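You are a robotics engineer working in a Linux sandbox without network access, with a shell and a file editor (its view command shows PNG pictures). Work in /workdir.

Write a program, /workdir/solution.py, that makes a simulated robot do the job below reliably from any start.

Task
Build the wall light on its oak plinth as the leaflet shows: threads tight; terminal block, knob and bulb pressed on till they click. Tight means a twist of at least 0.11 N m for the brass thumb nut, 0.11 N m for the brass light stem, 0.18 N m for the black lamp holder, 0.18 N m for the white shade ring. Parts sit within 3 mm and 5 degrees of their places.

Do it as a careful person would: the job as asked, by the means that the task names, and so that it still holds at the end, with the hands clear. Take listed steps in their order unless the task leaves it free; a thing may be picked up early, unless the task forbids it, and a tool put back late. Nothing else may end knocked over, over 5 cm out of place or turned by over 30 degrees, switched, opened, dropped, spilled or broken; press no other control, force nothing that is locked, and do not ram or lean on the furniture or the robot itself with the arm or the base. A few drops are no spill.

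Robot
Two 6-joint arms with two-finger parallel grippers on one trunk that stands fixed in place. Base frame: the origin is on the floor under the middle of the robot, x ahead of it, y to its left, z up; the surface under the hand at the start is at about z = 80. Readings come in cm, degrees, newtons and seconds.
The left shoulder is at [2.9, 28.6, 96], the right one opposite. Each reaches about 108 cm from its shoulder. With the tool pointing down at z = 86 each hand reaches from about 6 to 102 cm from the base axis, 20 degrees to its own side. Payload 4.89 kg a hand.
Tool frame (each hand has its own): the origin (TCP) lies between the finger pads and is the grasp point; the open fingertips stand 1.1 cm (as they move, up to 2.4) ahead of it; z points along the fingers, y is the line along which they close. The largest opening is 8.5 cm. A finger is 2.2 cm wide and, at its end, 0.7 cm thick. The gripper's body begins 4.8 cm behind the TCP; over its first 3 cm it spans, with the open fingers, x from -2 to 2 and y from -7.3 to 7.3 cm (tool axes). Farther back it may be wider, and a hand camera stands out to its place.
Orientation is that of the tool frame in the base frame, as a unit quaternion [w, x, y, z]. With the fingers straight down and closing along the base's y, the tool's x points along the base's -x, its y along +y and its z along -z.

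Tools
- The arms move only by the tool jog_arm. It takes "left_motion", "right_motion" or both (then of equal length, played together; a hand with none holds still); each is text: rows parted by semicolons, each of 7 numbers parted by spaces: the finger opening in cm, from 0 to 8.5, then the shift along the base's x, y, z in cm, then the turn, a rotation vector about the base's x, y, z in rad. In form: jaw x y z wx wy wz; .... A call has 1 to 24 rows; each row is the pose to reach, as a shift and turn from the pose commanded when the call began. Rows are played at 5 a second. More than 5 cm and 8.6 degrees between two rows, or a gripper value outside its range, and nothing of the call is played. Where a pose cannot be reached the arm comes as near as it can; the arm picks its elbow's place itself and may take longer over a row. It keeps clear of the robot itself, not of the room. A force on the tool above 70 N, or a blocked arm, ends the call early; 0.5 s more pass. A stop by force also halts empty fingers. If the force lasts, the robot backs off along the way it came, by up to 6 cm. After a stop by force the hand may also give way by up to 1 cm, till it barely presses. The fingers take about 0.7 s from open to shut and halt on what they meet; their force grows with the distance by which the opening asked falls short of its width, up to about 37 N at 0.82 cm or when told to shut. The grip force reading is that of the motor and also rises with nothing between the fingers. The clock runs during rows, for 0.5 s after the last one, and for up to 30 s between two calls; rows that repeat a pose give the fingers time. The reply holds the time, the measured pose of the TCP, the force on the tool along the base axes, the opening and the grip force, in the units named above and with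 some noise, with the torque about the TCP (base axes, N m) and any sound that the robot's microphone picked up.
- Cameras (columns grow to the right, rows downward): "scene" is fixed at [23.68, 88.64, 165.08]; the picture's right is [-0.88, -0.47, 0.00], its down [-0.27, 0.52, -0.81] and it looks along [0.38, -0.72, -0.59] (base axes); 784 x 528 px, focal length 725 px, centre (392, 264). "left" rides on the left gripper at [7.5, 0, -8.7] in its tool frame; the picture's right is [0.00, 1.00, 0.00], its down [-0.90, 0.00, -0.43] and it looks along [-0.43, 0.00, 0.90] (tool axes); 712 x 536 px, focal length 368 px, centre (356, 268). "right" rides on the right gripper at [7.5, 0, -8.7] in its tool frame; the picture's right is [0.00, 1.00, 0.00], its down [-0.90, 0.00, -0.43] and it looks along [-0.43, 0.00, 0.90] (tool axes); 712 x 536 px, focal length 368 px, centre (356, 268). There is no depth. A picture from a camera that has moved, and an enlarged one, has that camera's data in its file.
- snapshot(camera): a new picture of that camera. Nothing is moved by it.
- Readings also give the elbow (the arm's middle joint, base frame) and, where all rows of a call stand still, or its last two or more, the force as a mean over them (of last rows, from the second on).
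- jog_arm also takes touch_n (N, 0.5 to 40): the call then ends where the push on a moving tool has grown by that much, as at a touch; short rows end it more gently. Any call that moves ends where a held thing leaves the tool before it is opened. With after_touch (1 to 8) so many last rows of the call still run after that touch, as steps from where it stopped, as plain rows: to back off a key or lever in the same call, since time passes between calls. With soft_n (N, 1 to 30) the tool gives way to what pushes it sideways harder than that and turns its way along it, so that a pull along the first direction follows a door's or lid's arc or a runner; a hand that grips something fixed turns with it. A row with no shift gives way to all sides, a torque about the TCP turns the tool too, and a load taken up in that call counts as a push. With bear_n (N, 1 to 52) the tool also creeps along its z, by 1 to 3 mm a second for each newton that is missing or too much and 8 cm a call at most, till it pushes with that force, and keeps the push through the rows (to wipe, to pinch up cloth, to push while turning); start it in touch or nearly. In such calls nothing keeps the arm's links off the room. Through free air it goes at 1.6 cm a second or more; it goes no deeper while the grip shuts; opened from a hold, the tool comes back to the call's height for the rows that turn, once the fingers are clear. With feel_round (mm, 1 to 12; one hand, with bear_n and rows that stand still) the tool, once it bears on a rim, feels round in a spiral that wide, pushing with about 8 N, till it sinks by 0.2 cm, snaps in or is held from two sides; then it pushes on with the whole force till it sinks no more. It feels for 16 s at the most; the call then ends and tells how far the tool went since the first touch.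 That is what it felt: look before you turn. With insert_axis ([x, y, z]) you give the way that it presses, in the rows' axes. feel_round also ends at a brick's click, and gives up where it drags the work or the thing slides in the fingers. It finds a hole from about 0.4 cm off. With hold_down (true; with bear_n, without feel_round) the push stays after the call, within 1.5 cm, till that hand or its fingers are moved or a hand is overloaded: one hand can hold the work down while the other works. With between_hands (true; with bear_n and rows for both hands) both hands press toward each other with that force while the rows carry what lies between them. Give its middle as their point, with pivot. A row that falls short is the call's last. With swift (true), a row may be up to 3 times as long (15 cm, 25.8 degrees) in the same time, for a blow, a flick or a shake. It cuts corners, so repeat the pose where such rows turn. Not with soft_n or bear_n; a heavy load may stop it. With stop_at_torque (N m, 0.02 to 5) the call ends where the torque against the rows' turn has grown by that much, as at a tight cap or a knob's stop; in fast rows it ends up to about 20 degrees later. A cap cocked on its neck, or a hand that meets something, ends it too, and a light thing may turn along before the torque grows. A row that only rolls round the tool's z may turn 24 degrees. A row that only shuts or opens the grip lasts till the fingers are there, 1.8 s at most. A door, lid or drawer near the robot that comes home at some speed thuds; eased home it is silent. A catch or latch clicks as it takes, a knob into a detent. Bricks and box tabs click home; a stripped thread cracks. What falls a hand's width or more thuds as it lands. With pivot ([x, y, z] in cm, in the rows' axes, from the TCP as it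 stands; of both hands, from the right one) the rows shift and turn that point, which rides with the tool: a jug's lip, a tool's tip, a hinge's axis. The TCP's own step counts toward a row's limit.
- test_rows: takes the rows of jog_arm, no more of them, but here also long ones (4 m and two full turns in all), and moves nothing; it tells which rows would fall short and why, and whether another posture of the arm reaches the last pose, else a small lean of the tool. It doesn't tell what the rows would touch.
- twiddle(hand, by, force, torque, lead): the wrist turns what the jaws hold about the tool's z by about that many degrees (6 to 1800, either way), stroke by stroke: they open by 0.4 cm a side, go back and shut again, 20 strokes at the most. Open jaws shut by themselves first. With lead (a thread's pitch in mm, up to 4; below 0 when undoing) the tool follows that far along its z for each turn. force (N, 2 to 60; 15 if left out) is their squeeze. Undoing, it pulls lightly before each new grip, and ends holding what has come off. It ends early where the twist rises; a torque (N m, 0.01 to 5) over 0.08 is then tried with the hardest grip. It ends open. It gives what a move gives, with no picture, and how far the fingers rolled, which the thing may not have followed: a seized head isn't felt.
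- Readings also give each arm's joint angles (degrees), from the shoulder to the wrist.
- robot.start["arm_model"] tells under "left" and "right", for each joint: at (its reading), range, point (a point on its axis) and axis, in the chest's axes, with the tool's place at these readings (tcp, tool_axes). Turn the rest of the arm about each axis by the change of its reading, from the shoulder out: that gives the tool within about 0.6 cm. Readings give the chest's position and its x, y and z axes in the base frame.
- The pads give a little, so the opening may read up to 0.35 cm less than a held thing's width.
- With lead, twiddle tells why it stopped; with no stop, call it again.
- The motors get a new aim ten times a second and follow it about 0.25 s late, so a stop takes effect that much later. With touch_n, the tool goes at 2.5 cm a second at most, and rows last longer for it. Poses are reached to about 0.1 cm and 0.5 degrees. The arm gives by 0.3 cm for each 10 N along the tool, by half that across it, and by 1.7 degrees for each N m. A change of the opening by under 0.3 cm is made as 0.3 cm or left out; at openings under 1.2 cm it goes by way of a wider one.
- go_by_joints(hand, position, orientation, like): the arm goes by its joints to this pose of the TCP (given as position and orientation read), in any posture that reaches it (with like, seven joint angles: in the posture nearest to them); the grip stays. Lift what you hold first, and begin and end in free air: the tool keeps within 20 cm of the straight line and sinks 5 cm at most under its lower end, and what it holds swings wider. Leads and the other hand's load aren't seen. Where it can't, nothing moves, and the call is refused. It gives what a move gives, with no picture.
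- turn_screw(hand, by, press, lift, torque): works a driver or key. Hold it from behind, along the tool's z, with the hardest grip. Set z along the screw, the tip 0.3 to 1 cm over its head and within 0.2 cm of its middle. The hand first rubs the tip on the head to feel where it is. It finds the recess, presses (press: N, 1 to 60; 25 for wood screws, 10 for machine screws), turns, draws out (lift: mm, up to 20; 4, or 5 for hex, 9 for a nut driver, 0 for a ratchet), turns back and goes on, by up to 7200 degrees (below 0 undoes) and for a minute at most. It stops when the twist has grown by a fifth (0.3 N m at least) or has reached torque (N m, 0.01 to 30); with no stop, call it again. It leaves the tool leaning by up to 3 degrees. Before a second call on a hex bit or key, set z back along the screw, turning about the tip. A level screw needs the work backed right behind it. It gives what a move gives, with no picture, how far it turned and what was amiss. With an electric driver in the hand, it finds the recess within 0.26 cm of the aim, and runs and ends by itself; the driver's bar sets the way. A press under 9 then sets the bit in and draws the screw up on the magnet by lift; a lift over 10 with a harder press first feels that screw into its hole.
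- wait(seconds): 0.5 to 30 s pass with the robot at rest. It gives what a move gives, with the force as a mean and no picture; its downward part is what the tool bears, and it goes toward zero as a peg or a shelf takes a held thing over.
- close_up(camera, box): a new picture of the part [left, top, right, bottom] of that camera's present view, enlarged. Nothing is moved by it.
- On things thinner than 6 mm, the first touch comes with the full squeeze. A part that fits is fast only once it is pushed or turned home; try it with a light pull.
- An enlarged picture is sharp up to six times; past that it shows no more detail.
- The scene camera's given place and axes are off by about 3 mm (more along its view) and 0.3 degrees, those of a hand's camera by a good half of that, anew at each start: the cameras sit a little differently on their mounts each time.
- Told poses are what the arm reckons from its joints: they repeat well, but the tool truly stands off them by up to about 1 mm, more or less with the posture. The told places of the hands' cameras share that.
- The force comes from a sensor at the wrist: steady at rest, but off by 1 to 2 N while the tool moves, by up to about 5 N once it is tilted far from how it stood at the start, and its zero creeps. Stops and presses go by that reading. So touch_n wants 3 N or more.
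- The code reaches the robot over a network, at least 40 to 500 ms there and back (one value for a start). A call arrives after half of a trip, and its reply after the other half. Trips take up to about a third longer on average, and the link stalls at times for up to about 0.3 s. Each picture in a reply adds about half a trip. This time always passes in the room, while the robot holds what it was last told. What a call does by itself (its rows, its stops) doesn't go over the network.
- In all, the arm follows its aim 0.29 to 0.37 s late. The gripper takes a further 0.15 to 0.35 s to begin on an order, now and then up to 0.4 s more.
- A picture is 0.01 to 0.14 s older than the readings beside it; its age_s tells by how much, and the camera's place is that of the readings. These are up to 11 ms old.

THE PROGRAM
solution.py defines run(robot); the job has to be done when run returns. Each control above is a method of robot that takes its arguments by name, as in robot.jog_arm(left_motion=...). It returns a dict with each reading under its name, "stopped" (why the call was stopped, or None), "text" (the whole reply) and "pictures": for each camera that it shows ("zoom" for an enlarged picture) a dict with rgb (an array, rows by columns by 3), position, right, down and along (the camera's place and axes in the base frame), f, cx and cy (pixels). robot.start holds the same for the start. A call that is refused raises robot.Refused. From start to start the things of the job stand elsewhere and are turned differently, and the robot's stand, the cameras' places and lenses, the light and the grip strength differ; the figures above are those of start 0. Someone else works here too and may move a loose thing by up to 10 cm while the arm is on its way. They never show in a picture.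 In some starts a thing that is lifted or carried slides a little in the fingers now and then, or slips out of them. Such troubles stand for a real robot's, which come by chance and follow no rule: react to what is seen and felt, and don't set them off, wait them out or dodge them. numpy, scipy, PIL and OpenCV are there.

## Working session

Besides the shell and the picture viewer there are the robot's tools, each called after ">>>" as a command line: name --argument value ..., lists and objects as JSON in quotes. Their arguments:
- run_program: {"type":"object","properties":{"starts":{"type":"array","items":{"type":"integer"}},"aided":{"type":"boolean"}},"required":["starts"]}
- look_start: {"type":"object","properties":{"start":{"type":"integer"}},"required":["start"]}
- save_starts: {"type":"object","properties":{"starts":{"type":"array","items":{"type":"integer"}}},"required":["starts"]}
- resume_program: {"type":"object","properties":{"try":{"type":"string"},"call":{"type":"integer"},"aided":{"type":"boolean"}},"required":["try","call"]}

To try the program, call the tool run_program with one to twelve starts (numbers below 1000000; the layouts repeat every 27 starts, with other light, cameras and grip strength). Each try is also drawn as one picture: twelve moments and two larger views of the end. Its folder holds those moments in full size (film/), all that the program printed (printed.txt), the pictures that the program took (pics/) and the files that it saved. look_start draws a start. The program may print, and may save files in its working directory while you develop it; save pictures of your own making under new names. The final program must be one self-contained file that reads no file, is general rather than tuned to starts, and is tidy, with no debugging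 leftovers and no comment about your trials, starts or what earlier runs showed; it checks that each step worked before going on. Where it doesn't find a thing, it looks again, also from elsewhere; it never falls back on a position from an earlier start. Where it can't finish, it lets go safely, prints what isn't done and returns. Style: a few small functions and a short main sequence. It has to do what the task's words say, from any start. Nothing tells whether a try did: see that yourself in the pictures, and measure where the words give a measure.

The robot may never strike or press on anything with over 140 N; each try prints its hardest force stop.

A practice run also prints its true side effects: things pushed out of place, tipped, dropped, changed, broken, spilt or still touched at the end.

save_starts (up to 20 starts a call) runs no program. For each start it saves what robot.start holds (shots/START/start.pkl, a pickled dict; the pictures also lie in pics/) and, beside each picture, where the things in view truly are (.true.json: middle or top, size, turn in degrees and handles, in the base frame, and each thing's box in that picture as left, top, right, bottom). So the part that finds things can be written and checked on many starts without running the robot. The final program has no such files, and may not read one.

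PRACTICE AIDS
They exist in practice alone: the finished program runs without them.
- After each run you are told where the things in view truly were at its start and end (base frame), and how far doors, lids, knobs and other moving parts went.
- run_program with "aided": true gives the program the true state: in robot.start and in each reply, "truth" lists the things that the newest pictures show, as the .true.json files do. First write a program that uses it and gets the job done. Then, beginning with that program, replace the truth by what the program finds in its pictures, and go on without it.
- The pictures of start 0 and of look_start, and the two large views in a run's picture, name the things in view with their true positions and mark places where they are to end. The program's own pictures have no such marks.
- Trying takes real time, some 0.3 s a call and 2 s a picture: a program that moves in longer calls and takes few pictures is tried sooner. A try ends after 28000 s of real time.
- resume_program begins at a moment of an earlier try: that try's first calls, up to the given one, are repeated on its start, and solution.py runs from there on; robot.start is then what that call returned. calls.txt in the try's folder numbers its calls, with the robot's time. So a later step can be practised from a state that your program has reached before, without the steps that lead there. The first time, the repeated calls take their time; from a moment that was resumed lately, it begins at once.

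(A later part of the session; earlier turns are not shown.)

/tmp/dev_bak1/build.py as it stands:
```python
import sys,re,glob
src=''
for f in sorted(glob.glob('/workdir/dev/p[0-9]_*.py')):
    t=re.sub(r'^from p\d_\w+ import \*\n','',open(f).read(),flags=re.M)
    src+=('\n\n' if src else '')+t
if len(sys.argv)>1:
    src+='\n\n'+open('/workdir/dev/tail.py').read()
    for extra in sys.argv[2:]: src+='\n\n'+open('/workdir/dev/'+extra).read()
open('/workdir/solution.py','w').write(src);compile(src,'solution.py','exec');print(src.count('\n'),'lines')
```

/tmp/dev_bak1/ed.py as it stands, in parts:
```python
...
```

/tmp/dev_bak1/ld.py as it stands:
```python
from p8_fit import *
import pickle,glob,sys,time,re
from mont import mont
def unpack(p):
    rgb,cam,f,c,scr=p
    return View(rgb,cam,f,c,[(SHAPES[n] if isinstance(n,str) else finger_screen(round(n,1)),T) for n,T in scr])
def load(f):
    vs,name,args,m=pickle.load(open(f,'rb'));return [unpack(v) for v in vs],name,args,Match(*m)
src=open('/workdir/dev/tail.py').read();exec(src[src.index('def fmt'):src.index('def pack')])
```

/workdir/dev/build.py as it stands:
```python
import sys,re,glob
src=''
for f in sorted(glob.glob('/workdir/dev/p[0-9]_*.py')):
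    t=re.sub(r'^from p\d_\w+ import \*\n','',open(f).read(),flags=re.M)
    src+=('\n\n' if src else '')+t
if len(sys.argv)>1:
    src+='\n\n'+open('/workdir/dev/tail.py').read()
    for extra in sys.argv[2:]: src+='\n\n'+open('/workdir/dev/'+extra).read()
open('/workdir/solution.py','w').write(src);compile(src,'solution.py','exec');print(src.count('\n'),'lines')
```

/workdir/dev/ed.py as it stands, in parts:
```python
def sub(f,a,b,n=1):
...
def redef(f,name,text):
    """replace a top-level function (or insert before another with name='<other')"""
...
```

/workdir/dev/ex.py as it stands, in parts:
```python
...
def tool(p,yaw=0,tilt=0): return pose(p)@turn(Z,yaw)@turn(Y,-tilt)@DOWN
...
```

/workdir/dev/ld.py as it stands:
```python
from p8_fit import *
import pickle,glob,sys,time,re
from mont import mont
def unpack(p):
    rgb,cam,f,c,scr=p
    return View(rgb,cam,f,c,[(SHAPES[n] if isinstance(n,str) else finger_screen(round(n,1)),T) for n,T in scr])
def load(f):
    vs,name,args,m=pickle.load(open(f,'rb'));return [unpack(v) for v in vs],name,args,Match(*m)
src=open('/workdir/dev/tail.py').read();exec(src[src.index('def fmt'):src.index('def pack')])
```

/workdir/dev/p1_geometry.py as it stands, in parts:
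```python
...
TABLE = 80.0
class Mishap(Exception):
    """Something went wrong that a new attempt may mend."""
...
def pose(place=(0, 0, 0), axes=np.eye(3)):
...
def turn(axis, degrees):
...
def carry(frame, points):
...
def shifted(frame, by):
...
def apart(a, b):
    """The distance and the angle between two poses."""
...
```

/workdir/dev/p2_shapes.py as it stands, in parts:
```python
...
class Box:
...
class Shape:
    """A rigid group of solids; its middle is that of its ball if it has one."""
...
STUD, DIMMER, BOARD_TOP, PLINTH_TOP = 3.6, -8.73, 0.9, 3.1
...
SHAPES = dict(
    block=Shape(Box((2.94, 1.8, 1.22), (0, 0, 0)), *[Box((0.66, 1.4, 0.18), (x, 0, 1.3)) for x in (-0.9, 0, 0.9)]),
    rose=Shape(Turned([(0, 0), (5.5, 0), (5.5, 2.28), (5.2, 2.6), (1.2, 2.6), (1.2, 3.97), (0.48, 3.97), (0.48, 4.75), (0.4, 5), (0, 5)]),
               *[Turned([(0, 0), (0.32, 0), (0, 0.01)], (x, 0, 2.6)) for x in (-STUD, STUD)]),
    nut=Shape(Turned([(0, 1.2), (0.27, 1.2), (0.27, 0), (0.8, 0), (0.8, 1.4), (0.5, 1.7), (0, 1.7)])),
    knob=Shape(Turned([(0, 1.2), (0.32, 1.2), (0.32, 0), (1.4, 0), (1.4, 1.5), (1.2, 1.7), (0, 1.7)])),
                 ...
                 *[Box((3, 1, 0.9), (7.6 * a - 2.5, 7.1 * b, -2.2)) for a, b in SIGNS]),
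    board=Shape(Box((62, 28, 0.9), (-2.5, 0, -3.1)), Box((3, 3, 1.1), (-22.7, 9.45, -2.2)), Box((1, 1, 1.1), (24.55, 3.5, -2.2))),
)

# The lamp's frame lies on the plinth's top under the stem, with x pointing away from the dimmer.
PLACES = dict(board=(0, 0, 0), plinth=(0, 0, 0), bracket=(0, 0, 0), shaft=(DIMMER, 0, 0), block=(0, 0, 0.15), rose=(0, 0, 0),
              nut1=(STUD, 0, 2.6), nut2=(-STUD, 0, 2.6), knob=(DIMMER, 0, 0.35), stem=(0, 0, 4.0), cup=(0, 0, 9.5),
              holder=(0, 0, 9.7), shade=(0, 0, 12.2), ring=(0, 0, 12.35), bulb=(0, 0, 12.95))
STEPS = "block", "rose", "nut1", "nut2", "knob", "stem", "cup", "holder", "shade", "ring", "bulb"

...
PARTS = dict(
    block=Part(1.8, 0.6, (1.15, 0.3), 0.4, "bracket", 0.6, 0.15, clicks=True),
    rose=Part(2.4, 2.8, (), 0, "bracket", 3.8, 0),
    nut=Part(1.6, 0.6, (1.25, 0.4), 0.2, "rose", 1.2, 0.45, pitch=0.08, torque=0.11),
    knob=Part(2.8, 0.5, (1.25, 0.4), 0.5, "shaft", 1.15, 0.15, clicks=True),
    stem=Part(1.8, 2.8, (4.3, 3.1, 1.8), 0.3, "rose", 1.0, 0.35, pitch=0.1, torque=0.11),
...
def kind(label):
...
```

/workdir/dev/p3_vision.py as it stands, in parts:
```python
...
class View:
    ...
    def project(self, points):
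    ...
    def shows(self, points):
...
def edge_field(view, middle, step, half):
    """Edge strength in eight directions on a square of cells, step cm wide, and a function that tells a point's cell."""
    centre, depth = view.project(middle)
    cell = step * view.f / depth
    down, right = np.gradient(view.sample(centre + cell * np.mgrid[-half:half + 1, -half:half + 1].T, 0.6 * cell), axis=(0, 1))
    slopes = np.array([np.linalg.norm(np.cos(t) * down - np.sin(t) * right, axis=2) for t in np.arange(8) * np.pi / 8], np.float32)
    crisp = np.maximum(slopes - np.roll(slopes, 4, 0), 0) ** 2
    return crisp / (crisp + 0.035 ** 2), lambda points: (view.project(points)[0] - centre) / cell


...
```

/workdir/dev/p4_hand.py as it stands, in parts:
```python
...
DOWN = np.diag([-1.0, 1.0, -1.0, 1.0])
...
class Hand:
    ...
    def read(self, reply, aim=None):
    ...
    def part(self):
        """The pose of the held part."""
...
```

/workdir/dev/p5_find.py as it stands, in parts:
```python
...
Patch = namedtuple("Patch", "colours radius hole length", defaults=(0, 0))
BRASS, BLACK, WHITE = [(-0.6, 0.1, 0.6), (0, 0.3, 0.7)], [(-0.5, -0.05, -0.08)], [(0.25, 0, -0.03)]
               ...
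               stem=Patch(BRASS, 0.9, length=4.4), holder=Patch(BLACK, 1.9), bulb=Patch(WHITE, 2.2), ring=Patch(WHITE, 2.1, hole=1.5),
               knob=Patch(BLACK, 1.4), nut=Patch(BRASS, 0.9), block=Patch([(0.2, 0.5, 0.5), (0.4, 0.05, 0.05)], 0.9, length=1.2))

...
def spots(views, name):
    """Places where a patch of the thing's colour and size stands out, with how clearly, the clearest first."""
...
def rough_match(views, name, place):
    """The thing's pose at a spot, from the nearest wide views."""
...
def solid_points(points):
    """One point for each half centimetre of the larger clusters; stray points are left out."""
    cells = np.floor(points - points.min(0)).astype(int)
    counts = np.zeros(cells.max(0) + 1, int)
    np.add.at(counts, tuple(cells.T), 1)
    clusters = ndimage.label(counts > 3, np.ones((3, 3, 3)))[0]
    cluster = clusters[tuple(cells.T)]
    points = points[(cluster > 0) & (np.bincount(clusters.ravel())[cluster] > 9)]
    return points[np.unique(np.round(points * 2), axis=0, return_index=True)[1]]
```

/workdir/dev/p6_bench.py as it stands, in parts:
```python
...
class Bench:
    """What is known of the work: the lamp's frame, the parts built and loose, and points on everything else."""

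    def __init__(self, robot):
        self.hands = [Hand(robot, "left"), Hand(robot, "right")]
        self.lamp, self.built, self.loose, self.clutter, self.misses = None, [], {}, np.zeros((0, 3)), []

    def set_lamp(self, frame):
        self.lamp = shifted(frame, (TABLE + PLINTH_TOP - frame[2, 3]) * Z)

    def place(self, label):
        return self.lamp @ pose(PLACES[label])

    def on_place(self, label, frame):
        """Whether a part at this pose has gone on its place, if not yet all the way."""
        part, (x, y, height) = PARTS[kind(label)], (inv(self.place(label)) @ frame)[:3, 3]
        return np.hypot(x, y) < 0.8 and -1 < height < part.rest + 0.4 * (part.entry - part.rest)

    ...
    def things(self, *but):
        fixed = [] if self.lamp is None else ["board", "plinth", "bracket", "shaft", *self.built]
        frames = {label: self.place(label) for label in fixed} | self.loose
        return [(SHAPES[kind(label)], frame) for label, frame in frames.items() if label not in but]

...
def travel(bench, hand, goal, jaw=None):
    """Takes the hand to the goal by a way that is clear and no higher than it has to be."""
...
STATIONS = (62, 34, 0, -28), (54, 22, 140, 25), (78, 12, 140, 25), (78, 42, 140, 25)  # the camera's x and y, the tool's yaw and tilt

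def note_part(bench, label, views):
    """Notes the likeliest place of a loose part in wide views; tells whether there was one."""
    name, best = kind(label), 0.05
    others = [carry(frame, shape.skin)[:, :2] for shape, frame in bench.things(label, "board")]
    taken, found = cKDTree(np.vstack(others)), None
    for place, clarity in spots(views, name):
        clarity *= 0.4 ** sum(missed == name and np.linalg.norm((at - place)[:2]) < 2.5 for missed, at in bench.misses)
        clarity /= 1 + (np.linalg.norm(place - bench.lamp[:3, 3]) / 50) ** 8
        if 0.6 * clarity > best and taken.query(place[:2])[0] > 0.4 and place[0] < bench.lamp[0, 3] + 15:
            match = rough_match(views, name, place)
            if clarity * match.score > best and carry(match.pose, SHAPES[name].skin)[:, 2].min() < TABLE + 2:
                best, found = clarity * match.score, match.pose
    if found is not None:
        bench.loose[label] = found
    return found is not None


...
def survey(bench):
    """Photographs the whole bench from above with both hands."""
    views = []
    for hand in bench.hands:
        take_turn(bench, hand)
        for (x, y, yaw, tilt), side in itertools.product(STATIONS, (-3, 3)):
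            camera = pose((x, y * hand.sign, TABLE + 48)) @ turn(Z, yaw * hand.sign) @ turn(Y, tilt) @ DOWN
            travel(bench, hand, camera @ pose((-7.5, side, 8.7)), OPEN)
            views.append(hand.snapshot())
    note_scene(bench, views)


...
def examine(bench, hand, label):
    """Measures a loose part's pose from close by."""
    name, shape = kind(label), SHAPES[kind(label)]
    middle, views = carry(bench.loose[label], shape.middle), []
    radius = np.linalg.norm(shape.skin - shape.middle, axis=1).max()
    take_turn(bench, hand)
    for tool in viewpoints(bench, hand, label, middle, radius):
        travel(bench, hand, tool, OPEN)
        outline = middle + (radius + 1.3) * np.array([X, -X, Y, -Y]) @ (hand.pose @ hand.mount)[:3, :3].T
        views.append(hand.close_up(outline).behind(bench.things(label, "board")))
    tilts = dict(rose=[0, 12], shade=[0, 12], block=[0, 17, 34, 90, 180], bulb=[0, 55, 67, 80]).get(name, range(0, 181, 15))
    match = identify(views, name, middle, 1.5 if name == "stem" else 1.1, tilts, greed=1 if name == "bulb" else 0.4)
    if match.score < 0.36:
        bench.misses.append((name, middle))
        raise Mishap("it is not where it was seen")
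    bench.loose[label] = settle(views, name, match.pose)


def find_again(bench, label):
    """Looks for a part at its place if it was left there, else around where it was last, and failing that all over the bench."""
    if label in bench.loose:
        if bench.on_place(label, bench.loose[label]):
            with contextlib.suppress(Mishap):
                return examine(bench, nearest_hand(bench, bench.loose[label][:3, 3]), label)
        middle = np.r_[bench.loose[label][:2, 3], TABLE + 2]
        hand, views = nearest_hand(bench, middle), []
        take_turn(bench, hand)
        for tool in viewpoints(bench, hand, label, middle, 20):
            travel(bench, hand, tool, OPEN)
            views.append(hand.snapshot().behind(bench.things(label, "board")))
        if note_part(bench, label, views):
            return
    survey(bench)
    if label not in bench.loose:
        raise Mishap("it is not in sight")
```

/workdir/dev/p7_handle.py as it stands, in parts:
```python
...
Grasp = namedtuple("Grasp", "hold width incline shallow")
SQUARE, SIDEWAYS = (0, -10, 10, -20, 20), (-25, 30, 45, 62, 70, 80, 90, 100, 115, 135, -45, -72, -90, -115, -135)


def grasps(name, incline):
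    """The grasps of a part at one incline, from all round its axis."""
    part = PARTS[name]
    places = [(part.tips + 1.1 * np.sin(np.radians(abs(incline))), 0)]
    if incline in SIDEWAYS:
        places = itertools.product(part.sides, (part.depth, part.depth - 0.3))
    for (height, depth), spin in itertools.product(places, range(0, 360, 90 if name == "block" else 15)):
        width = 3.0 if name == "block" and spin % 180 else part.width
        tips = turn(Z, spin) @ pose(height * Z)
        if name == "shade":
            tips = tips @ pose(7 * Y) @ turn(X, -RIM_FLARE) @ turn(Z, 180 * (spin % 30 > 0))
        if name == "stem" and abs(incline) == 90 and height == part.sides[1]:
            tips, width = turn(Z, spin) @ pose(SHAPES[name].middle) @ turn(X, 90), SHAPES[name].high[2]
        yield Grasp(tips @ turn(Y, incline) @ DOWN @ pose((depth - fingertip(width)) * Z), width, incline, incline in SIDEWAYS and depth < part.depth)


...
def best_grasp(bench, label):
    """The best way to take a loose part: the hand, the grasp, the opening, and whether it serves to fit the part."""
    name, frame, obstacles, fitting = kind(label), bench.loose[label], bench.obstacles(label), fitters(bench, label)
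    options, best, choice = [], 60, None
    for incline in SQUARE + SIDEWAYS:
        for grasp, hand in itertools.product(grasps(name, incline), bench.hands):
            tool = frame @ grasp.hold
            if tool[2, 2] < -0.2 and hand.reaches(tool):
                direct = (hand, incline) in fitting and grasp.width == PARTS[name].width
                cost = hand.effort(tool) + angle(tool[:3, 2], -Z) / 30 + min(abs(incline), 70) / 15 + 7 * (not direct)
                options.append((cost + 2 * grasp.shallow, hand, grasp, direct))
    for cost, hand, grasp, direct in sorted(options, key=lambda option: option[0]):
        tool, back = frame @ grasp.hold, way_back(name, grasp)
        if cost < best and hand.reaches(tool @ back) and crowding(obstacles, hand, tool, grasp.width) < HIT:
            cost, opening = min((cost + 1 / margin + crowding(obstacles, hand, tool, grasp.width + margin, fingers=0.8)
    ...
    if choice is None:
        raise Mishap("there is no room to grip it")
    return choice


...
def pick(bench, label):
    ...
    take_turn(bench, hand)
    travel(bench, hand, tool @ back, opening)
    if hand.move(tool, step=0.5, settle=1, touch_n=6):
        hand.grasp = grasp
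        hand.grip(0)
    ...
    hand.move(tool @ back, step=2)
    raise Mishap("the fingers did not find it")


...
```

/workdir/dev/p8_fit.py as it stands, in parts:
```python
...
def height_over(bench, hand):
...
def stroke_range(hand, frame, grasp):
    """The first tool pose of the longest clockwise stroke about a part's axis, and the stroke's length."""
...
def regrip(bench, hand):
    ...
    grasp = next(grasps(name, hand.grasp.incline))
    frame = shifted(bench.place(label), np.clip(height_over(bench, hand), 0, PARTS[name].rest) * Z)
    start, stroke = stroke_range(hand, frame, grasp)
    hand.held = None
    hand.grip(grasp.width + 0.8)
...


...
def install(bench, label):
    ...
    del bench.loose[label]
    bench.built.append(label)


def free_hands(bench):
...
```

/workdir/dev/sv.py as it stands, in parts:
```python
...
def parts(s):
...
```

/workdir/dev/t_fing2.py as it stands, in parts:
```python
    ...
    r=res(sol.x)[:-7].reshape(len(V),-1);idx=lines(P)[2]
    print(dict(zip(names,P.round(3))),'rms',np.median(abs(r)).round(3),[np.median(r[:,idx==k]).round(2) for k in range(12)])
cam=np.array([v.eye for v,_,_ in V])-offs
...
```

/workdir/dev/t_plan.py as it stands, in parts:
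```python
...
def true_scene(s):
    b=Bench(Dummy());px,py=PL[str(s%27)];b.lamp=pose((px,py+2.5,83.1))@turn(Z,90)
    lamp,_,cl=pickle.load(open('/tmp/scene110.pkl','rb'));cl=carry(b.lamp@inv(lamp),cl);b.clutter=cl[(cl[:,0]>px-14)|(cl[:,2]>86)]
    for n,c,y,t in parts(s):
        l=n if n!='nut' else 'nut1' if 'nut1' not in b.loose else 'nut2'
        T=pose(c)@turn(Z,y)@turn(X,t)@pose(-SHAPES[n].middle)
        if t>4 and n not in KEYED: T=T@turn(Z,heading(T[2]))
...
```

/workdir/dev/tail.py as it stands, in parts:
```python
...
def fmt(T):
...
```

```bash
cd /workdir/dev; cat > /tmp/e2.py <<'EOF'
from ed import *
sub('p5_','[cluster] > 9)]','[cluster] > 45)]')
# stand as its own shape
sub('p2_','''    board=Shape(Box((62, 28, 0.9), (-2.5, 0, -3.1)), Box((3, 3, 1.1), (-22.7, 9.45, -2.2)), Box((1, 1, 1.1), (24.55, 3.5, -2.2))),
''','''    board=Shape(Box((62, 28, 0.9), (-2.5, 0, -3.1))),
    stands=Shape(Box((3, 3, 1.1), (-22.7, 9.45, -2.2)), Box((1, 1, 1.1), (24.55, 3.5, -2.2))),
''')
sub('p2_','''PLACES = dict(board=(0, 0, 0), plinth=(0, 0, 0), bracket=(0, 0, 0), shaft=(DIMMER, 0, 0), block=(0, 0, 0.15), rose=(0, 0, 0),
              nut1=(STUD, 0, 2.6), nut2=(-STUD, 0, 2.6), knob=(DIMMER, 0, 0.35), stem=(0, 0, 4.0), cup=(0, 0, 9.5),
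              holder=(0, 0, 9.7), shade=(0, 0, 12.2), ring=(0, 0, 12.35), bulb=(0, 0, 12.95))
''','''PLACES = dict(board=(0, 0, 0), stands=(0, 0, 0), plinth=(0, 0, 0), bracket=(0, 0, 0), shaft=(DIMMER, 0, 0), block=(0, 0, 0.15),
              rose=(0, 0, 0), nut1=(STUD, 0, 2.6), nut2=(-STUD, 0, 2.6), knob=(DIMMER, 0, 0.35), stem=(0, 0, 4.0), cup=(0, 0, 9.5),
              holder=(0, 0, 9.7), shade=(0, 0, 12.2), ring=(0, 0, 12.35), bulb=(0, 0, 12.95))
''')
sub('p6_','["board", "plinth", "bracket", "shaft", *self.built]','["board", "stands", "plinth", "bracket", "shaft", *self.built]')
sub('p6_','''    """What is known of the work: the lamp's frame, the parts built and loose, and points on everything else."""
''','''    """What is known of the work: the lamp's frame, the parts built and loose, and points on everything else.

    It also keeps the places where a part was sought in vain, and the tool poses in which a grip was tried.
    """
''')
sub('p6_','''        self.lamp, self.built, self.loose, self.clutter, self.misses = None, [], {}, np.zeros((0, 3)), []
''','''        self.lamp, self.built, self.loose, self.clutter = None, [], {}, np.zeros((0, 3))
        self.misses, self.grips = [], []
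''')
sub('p6_','''    def on_place(self, label, frame):''','''    def miss(self, label, why):
        """Notes that the part could not be had where it seemed to be."""
        self.misses.append((kind(label), carry(self.loose[label], SHAPES[kind(label)].middle)))
        return Mishap(why)

    def on_place(self, label, frame):''')
redef('p6_','note_part','''
def note_part(bench, label, views, least):
    """Notes the likeliest place of a loose part in wide views; tells whether one was at least that likely."""
    name, best = kind(label), least
    others = [carry(frame, shape.skin)[:, :2] for shape, frame in bench.things(label, "board", "stands" * (name == "bulb"))]
    taken, found = cKDTree(np.vstack(others)), None
    for place, clarity in spots(views, name):
        clarity *= 0.4 ** sum(missed == name and np.linalg.norm((at - place)[:2]) < 2.5 for missed, at in bench.misses)
        clarity /= 1 + (np.linalg.norm(place - bench.lamp[:3, 3]) / 50) ** 8
        if 0.6 * clarity > best and taken.query(place[:2])[0] > 0.4 and place[0] < bench.lamp[0, 3] + 15:
            match = rough_match(views, name, place)
            if clarity * match.score > best and carry(match.pose, SHAPES[name].skin)[:, 2].min() < TABLE + 2:
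                best, found = clarity * match.score, match.pose
    if found is not None:
        bench.loose[label] = found
    return found is not None
''')
sub('p6_','note_part(bench, label, views)\n    known','note_part(bench, label, views, 0.01)\n    known')
sub('p6_','if note_part(bench, label, views):','if note_part(bench, label, views, 0.06):')
sub('p6_','''    if match.score < 0.36:
        bench.misses.append((name, middle))
        raise Mishap("it is not where it was seen")
''','''    if match.score < (0.5 if name == "nut" else 0.4):
        raise bench.miss(label, "it is not where it was seen")
''')
sub('p6_','''        for (x, y, yaw, tilt), side in itertools.product(STATIONS, (-3, 3)):
            camera = pose((x, y * hand.sign, TABLE + 48)) @ turn(Z, yaw * hand.sign) @ turn(Y, tilt) @ DOWN
''','''        for (x, y, yaw, tilt), side in itertools.product(STATIONS, (-3, 3)):
            camera = pose((x - 2 * other, (y + 4 * other) * hand.sign, TABLE + 48)) @ turn(Z, yaw * hand.sign) @ turn(Y, tilt) @ DOWN
''')
sub('p6_','''    """Photographs the whole bench from above with both hands."""
    views = []
''','''    """Photographs the whole bench from above with both hands, from other places after a miss."""
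    views, other = [], len(bench.misses) % 3
''')
# grasps
sub('p7_','''        if name == "stem" and abs(incline) == 90 and height == part.sides[1]:''','''        if name in ENDWISE and abs(incline) == 90 and height == part.sides[1]:''')
sub('p7_','''-115, -135)
''','''-115, -135)
ENDWISE = "stem", "nut", "knob"
''')
sub('p7_','''                options.append((cost + 2 * grasp.shallow, hand, grasp, direct))
''','''                again = sum(abs(tool[:3, 1] @ other[:3, 1]) > 0.9 and apart(tool, other)[0] < 3 for other in bench.grips)
                options.append((cost + 2 * grasp.shallow + 6 * again, hand, grasp, direct))
''')
sub('p7_','''        raise Mishap("there is no room to grip it")''','''        raise bench.miss(label, "there is no room to grip it")''')
sub('p7_','''    travel(bench, hand, tool @ back, opening)
''','''    travel(bench, hand, tool @ back, opening)
    bench.grips.append(tool)
''')
sub('p7_','''    raise Mishap("the fingers did not find it")''','''    raise bench.miss(label, "the fingers did not find it")''')
sub('p8_','''    frame = shifted(bench.place(label), np.clip(height_over(bench, hand), 0, PARTS[name].rest) * Z)
    start, stroke = stroke_range(hand, frame, grasp)
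''','''    start, stroke = stroke_range(hand, shifted(bench.place(label), PARTS[name].pitch * Z), grasp)
''')
sub('p8_','''    bench.built.append(label)
''','''    bench.built.append(label)
    bench.grips = []
''')
sub('p8_','range(8)','range(12)')
EOF
PYTHONPATH=. python3 /tmp/e2.py; git -C /workdir status 2>/dev/null | head -1
sed -i 's#/tmp/scene110.pkl#/tmp/scene137.pkl#' t_plan.py; cat > /tmp/e3.py <<'EOF'
s=open('/workdir/dev/t_plan.py').read()
s=s.replace("T=pose(c)@turn(Z,y)@turn(X,t)@pose(-SHAPES[n].middle)","T=pose(c)@turn(Z,y)@turn(X,t)@pose(-(SHAPES[n].low+SHAPES[n].high)/2)")
open('/workdir/dev/t_plan.py','w').write(s)
EOF
python3 /tmp/e3.py
export OMP_NUM_THREADS=1; (python3 t_clut.py 0 > /tmp/c0.txt 2>&1 &  python3 t_clut.py 1 > /tmp/c1.txt 2>&1; wait); cat /tmp/c0.txt /tmp/c1.txt
```

```text
137 16s 27849 rose 2.9 n102 z86.1; shade 1.4 n442 z86.1; stem 1.0 n286 z86.3
143 16s 25423 shade 4.5 n15 z84.7
147 16s 25138 rose 4.1 n50 z83.9; shade 3.2 n72 z84.6; ring 1.5 n85 z84.1
150 17s 33573 rose 3.7 n33 z85.2; shade 1.5 n402 z86.1; ring 1.1 n74 z86.1
153 15s 25045 
155 17s 24883 rose 4.2 n36 z83.8; shade 4.0 n51 z83.6
164 21s 27846 rose 3.2 n69 z84.4; shade 0.9 n417 z86.1; stem 1.1 n238 z85.5; WRONG nut2; WRONG block
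176 15s 26572 shade 4.6 n15 z83.5; ring 3.7 n36 z83.4
141 16s 29265 shade 3.7 n23 z83.3; ring 3.7 n28 z83.7
144 16s 28287 shade 4.6 n10 z83.1; ring 2.5 n156 z85.3
149 15s 25135 shade 3.5 n57 z83.8; ring 1.9 n104 z84.8
152 15s 27558 rose 3.6 n60 z84.1; shade 4.0 n29 z84.0
154 17s 29731 shade 3.6 n101 z84.4; WRONG stem
157 15s 27542 rose 4.5 n5 z82.3; shade 4.6 n6 z82.9
171 16s 31115 shade 4.3 n20 z83.4; WRONG stem; ring 2.5 n169 z84.8
181 16s 27890 shade 3.7 n41 z83.9
```

```bash
cd /workdir/dev; export OMP_NUM_THREADS=1; (timeout 550 python3 t_plan.py 0 2 4 6 8 10 12 14 16 18 20 22 24 26 > /tmp/c0.txt 2>&1 &  timeout 550 python3 t_plan.py 1 3 5 7 9 11 13 15 17 19 21 23 25 > /tmp/c1.txt 2>&1; wait); cat /tmp/c0.txt /tmp/c1.txt
```

```text
0 [81.0, -10.0] 4s rose:l-10* t10 h3.0 m1.6 stem:l80*s t18 h4.3 m0.8 bulb:r-10 t57 h3.2 m1.6
2 [81.0, 0.0] 4s block:l-20* t12 h1.0 m1.6 nut2:l-20* t20 h1.0 m1.6 stem:l100**s t18 h3.1 m1.6 ring:r0* t0 h0.4 m1.6 bulb:r-25 t42 h3.2 m1.6
4 [81.0, -10.0] 4s rose:l0* t0 h2.8 m1.6 stem:r80* t10 h4.2 m1.6
6 [86.0, 5.0] 4s block:l-20* t7 h1.0 m1.6 stem:l80* t20 h3.0 m1.6 ring:r-10* t6 h0.5 m1.6 bulb:r-25 t42 h3.2 m1.6
8 [86.0, -10.0] 3s rose:l-10* t10 h3.0 m1.6 nut1:l0* t0 h0.6 m1.6 stem:r80* t10 h3.0 m1.6 cup:l0* t14 h0.4 m1.6 ring:r-10 t10 h0.5 m1.6 bulb:r-25s t57 h3.4 m1.6
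10 [81.0, 0.0] 6s stem:l80* t18 h3.0 m1.6 bulb:r-10 t57 h3.2 m1.6
12 [81.0, -10.0] 4s block:l70* t20 h1.0 m1.6 rose:l0* t0 h2.8 m1.6 stem:r80* t10 h3.0 m1.6 bulb:r-25 t42 h3.2 m1.6
14 [86.0, -5.0] 4s rose:l0* t0 h2.8 m1.6 nut1:l-10 t10 h0.8 m1.6 nut2:l0* t0 h0.6 m1.6 stem:l70* t41 h1.7 m1.6 cup:l-10 t10 h0.5 m1.6 holder:r30* t46 h3.5 m1.6 ring:r-10 t10 h0.5 m1.6 bulb:r-10 t10 h3.2 m1.6
16 [76.0, 0.0] 5s stem:l80* t10 h3.0 m1.6
18 [86.0, 0.0] 3s nut2:l-10 t10 h0.8 m1.6 stem:l80* t10 h4.2 m1.6 cup:l-10 t10 h0.5 m1.6 holder:l-10 t10 h3.0 m1.6 ring:r-10 t10 h0.5 m1.6 bulb:l-25 t42 h3.2 m1.6
20 [81.0, -5.0] 5s block:l20* t3 h1.0 m1.6 nut2:l70* t20 h1.2 m1.6 stem:r80* t10 h4.2 m1.6
22 [86.0, 5.0] 4s stem:l80* t10 h4.2 m1.6 holder:l-45* t29 h3.5 m1.6 ring:l-10 t11 h0.5 m1.6 bulb:r-25 t25 h3.2 m1.6
24 [81.0, 0.0] 4s block:l20* t7 h1.0 m1.6 stem:l80* t10 h3.0 m1.6 ring:r0* t0 h0.4 m1.6 bulb:r-25 t42 h3.2 m1.6
26 [81.0, 0.0] 4s stem:l80* t10 h3.0 m1.6 ring:r0* t0 h0.4 m1.6 bulb:r-10 t10 h3.2 m1.6
1 [81.0, -5.0] 4s stem:l80* t10 h3.0 m1.6
3 [86.0, 5.0] 3s stem:l80* t10 h4.2 m1.6 ring:l-10 t10 h0.5 m1.6 bulb:r-25 t25 h3.2 m1.6
5 [81.0, 5.0] 4s stem:l80* t5 h3.0 m1.6 ring:r20* t4 h0.7 m1.6 bulb:r-10 t57 h3.2 m1.6
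7 [76.0, -10.0] 5s nut1:l-20* t20 h1.0 m1.6 stem:l80* t10 h3.0 m1.6
9 [86.0, 10.0] 5s stem:l90** t5 h3.3 m1.6 ring:r0* t0 h0.4 m1.6 bulb:r-25 t42 h3.2 m1.6
11 [81.0, 10.0] 4s stem:l70* t20 h1.7 m1.6 bulb:r-25 t42 h3.2 m1.6
13 [81.0, 5.0] 4s block:l-20* t14 h1.0 m1.6 stem:l80* t10 h3.0 m1.6 bulb:r-10 t10 h3.2 m1.6
15 [81.0, 10.0] 4s nut2:l70* t20 h1.2 m1.6 stem:l80* t10 h4.2 m1.6 bulb:r-25 t42 h3.2 m1.6
17 [86.0, 5.0] 4s stem:l70* t20 h1.7 m1.6 cup:l-20* t1 h0.7 m1.6 ring:r-10* t9 h0.5 m1.6 bulb:r-25 t42 h3.2 m1.6
19 [86, -5] 4s block:l70* t20 h1.0 m1.6 rose:l0* t0 h2.8 m1.6 nut1:l-10 t10 h0.8 m1.6 stem:l80* t10 h3.0 m1.6 cup:l-10 t7 h0.5 m1.6 holder:r-10 t10 h3.0 m1.6 ring:r-10 t10 h0.5 m1.6 bulb:r-25 t42 h3.2 m1.6
21 [76.0, 5.0] 4s block:l-20* t20 h1.0 m0.8 stem:l70* t20 h4.2 m1.6 bulb:r-10 t57 h3.2 m1.6
23 [81.0, 0.0] 4s block:l-20* t14 h1.0 m1.6 stem:l80* t10 h3.0 m1.6 ring:r0* t0 h0.4 m1.6 bulb:r-25 t42 h3.2 m1.6
25 [86.0, 5.0] 4s nut1:l-20* t20 h1.0 m1.6 stem:l80* t10 h4.2 m1.6 ring:l-10 t10 h0.5 m1.6 bulb:r-25 t25 h3.2 m1.6
```

```bash
cd /workdir/dev; cat > /tmp/q.py <<'EOF'
from ld import *
from sv import parts,Dummy
s=164;d='/workdir/runs/016_start164'
vs=[unpack(v) for v in pickle.load(open(sorted(glob.glob(d+'/survey*.pkl'),key=len)[0],'rb'))]
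lamp,loose,cl=pickle.load(open('/tmp/scene164.pkl','rb'))
print([(t[0],t[1],t[3]) for t in parts(s) if t[0] in('nut','block')])
for l in ('nut1','nut2','block'): print(l,fmt(loose[l]))
for name in ('nut','block'):
    for p,c in spots(vs,name)[:14]:
        if p[0]<96: 
            m=rough_match(vs,name,p);print(name,p,'%.2f %.2f %.3f'%(c,m.score,c*m.score),fmt(m.pose))
ims=[]
for t in parts(s):
    if t[0] in('nut','block'):
        row=[]
        for v in sorted(vs,key=lambda v:np.linalg.norm(v.eye-t[1])-100*v.shows(t[1][None])[0])[:6]:
            c=v.project(t[1])[0];row.append(cv2.resize(cv2.getRectSubPix(v.rgb[:,:,::-1].copy(),(60,60),tuple(map(float,c))),(240,240),interpolation=cv2.INTER_CUBIC))
        ims.append(np.hstack(row))
cv2.imwrite('/tmp/m.png',np.vstack(ims))
EOF
PYTHONPATH=. python3 /tmp/q.py
```

```text
Traceback (most recent call last):
  File "/tmp/q.py", line 1, in <module>
    from ld import *
  File "/workdir/dev/ld.py", line 1, in <module>
    from p8_fit import *
  File "/workdir/dev/p8_fit.py", line 1, in <module>
    from p7_handle import *
  File "/workdir/dev/p7_handle.py", line 1, in <module>
    from p6_bench import *
  File "/workdir/dev/p6_bench.py", line 1, in <module>
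    from p5_find import *
  File "/workdir/dev/p5_find.py", line 1, in <module>
    from p4_hand import *
  File "/workdir/dev/p4_hand.py", line 1, in <module>
    from p3_vision import *
  File "/workdir/dev/p3_vision.py", line 1, in <module>
    from p2_shapes import *
  File "/workdir/dev/p2_shapes.py", line 1, in <module>
    from p1_geometry import *
  File "/workdir/dev/p1_geometry.py", line 11, in <module>
    import cv2
ModuleNotFoundError: No module named 'cv2'
```

View /tmp/m.png

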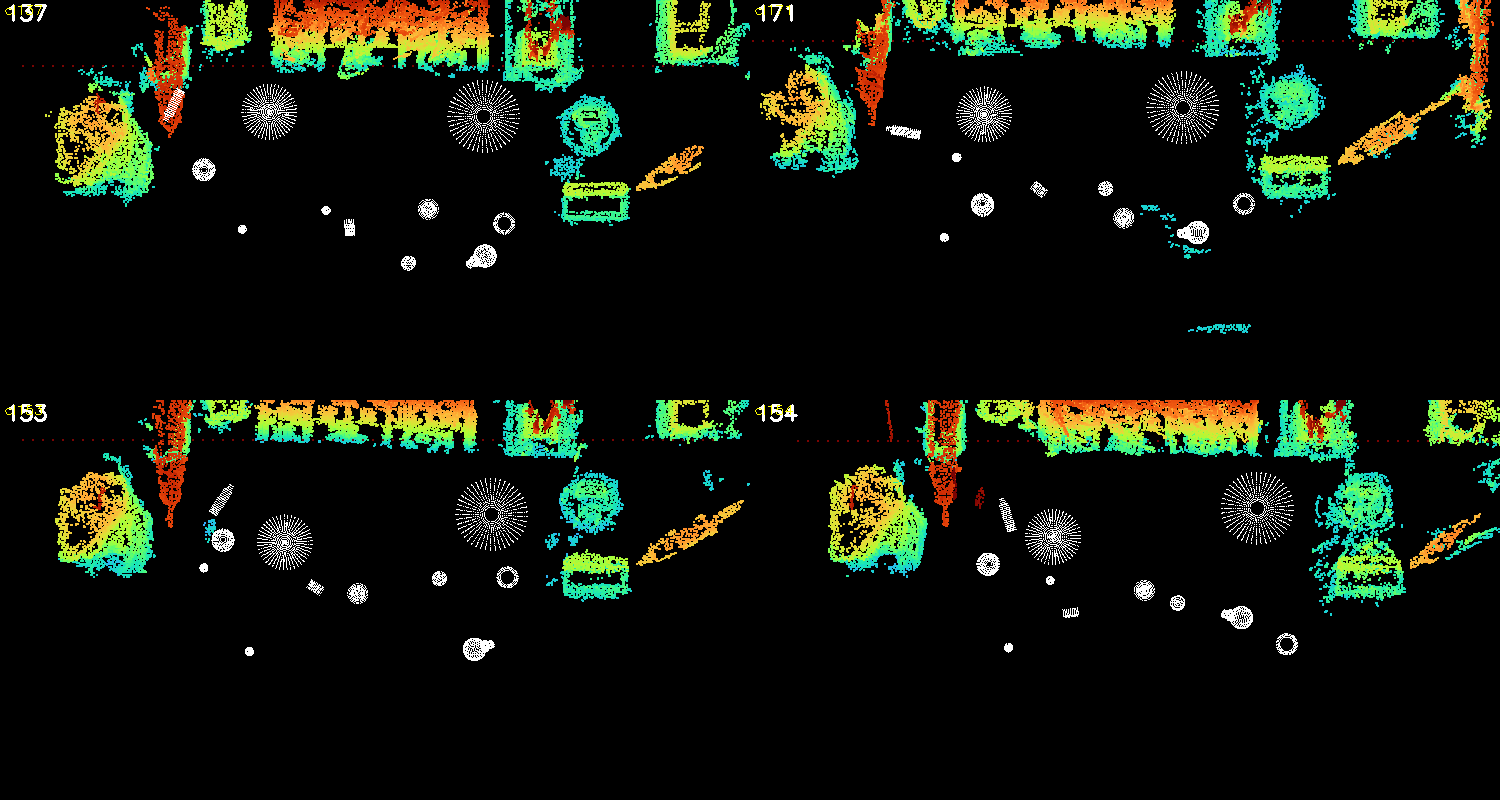

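```bash
cd /workdir/dev; PYTHONPATH=.:$PYTHONPATH python3 /tmp/q.py
```

```text
[('block', array([66.5,  5.2, 81.4]), 32), ('nut', array([69.9,  9.9, 81.7]), 0), ('nut', array([66.1, 26.5, 80.8]), 0)]
nut1 p[69.6   9.7  80.47] tilt 8.5 dir 17 yaw -0.1
nut2 p[65.98  4.8  80.48] tilt 18.7 dir 128 yaw 134.9
block p[ 88.63 -21.69  81.8 ] tilt 91.8 dir -140 yaw -26.7
nut [69.75  9.75 81.8 ] 0.48 0.32 0.155 p[69.6   9.7  80.47] tilt 8.5 dir 17 yaw -0.1
nut [65.75  5.   81.8 ] 0.28 0.30 0.085 p[65.98  4.8  80.48] tilt 18.7 dir 128 yaw 134.9
nut [66.   26.25 81.8 ] 0.28 0.31 0.085 p[66.2  26.53 79.49] tilt 10.2 dir -168 yaw -0.2
nut [76.5  34.75 81.8 ] 0.27 0.18 0.047 p[77.99 34.24 79.96] tilt 7.8 dir 115 yaw 0.2
nut [87.75  9.5  81.8 ] 0.26 0.24 0.061 p[87.91  8.87 80.89] tilt 19.3 dir 129 yaw 135.0
nut [89.75 40.5  81.8 ] 0.25 0.19 0.049 p[89.42 41.02 80.27] tilt 5.8 dir 163 yaw 0.1
nut [75.5 52.  81.8] 0.25 0.22 0.055 p[74.18 50.56 82.17] tilt 6.5 dir -113 yaw -134.9
nut [79.25 33.75 81.8 ] 0.24 0.22 0.055 p[78.38 34.61 79.61] tilt 19.8 dir -169 yaw 179.9
nut [ 72.5  -19.25  81.8 ] 0.24 0.46 0.109 p[ 71.38 -20.5   80.72] tilt 14.0 dir 63 yaw 45.4
nut [ 75.  -58.   81.8] 0.24 0.26 0.061 p[ 74.78 -57.74  81.99] tilt 18.5 dir 4 yaw -0.0
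block [ 88.5  -21.75  81.8 ] 0.36 0.17 0.063 p[ 88.63 -21.69  81.8 ] tilt 91.8 dir -140 yaw -26.7
block [66.5  5.  81.8] 0.28 0.28 0.080 p[66.78  4.96 80.94] tilt 33.0 dir 170 yaw -175.9
block [ 68.5 -26.5  81.8] 0.27 0.26 0.071 p[ 67.69 -25.89  81.73] tilt 102.0 dir -178 yaw 26.0
block [ 68.5  -25.25  81.8 ] 0.27 0.21 0.058 p[ 68.39 -25.86  80.35] tilt 26.5 dir -179 yaw -90.5
block [87.25  9.25 81.8 ] 0.22 0.31 0.069 p[86.94  8.63 81.34] tilt 92.3 dir 90 yaw -179.9
block [ 88.  -47.   81.8] 0.22 0.24 0.053 p[ 89.31 -46.72  83.74] tilt 99.5 dir 90 yaw 179.8
block [74.5   9.25 81.8 ] 0.22 0.30 0.065 p[75.81  8.61 81.38] tilt 91.8 dir 90 yaw 179.7
block [ 60.  -21.5  81.8] 0.22 0.23 0.050 p[ 60.11 -22.04  81.66] tilt 95.4 dir -166 yaw 34.2
block [87.25 -9.5  81.8 ] 0.21 0.32 0.067 p[86.97 -8.79 81.47] tilt 92.4 dir -89 yaw 0.5
block [75.5 52.5 81.8] 0.20 0.24 0.049 p[74.76 53.   80.57] tilt 99.1 dir 26 yaw 116.2
```

View /tmp/m.png

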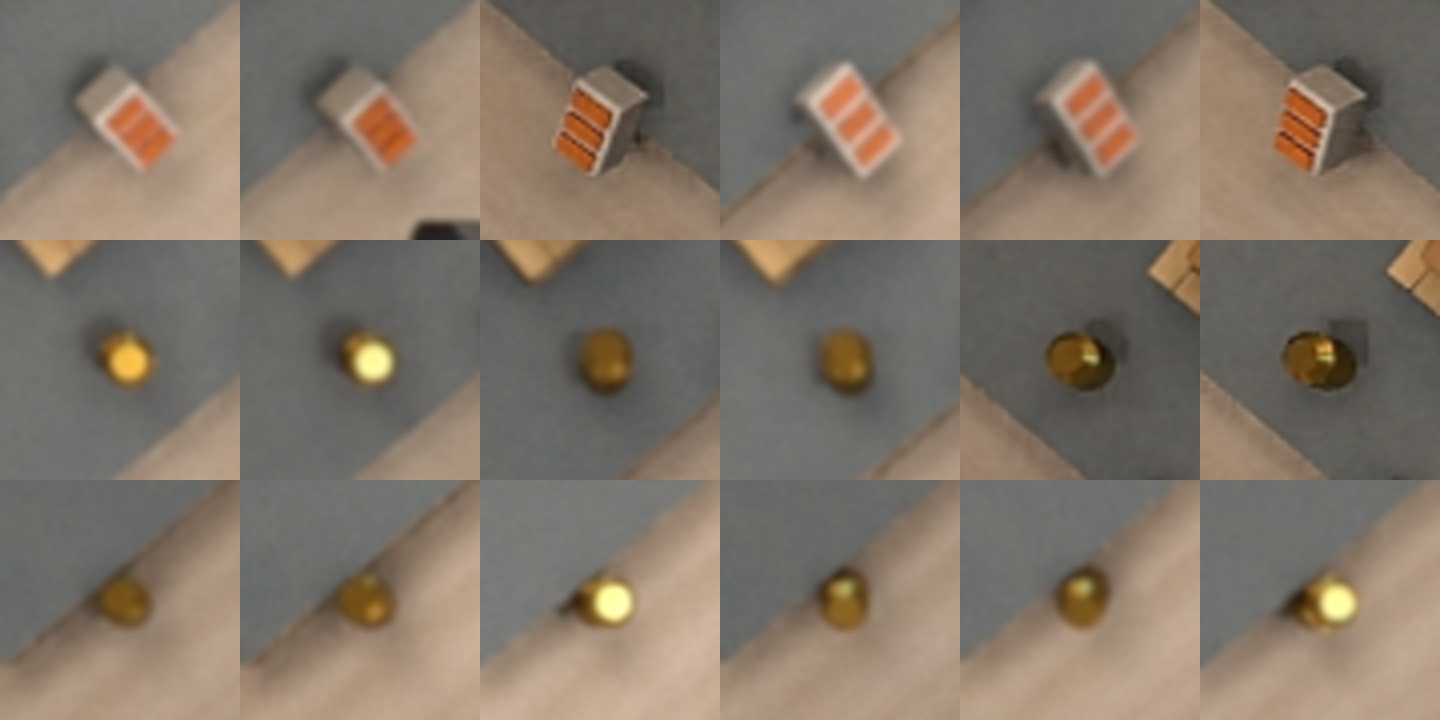

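```bash
cd /workdir/dev; cat > /tmp/e4.py <<'EOF'
from ed import *
sub('p5_','''knob=Patch(BLACK, 1.4), nut=Patch(BRASS, 0.9), block=Patch([(0.2, 0.5, 0.5), (0.4, 0.05, 0.05)], 0.9, length=1.2))''','''knob=Patch(BLACK, 1.4), block=Patch([(0.2, 0.5, 0.5), (0.4, 0.05, 0.05)], 0.9, length=1.2), nut=Patch(BRASS, 0.9))''')
sub('p6_','note_part(bench, label, views, 0.01)','note_part(bench, label, views, 0.01 if label == STEPS[len(bench.built)] else 0.05)')
EOF
PYTHONPATH=.:$PYTHONPATH python3 /tmp/e4.py
export OMP_NUM_THREADS=1; (python3 t_clut.py 0 > /tmp/c0.txt 2>&1 &  python3 t_clut.py 1 > /tmp/c1.txt 2>&1; wait); cat /tmp/c0.txt /tmp/c1.txt; python3 build.py dev
```

```text
137 17s 27849 rose 2.9 n102 z86.1; shade 1.4 n442 z86.1; stem 1.0 n286 z86.3
143 14s 25423 shade 4.5 n15 z84.7
147 14s 25138 rose 4.1 n50 z83.9; shade 3.2 n72 z84.6; ring 1.5 n85 z84.1
150 15s 33573 rose 3.7 n33 z85.2; shade 1.5 n402 z86.1; ring 1.1 n74 z86.1
153 14s 25045 
155 16s 24883 rose 4.2 n36 z83.8; shade 4.0 n51 z83.6
164 18s 27846 rose 3.2 n69 z84.4; shade 0.9 n417 z86.1; stem 1.1 n238 z85.5
176 14s 26572 shade 4.6 n15 z83.5; ring 3.7 n36 z83.4
141 18s 29265 shade 3.7 n23 z83.3; ring 3.7 n28 z83.7
144 14s 28287 shade 4.6 n10 z83.1; ring 2.5 n156 z85.3
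149 13s 25135 shade 3.5 n57 z83.8; ring 1.9 n104 z84.8
152 13s 27558 rose 3.6 n60 z84.1; shade 4.0 n29 z84.0
154 15s 29731 shade 3.6 n101 z84.4; WRONG stem
157 13s 27542 rose 4.5 n5 z82.3; shade 4.6 n6 z82.9
171 15s 31115 shade 4.3 n20 z83.4; WRONG stem; ring 2.5 n169 z84.8
181 15s 27890 shade 3.7 n41 z83.9
1418 lines
```

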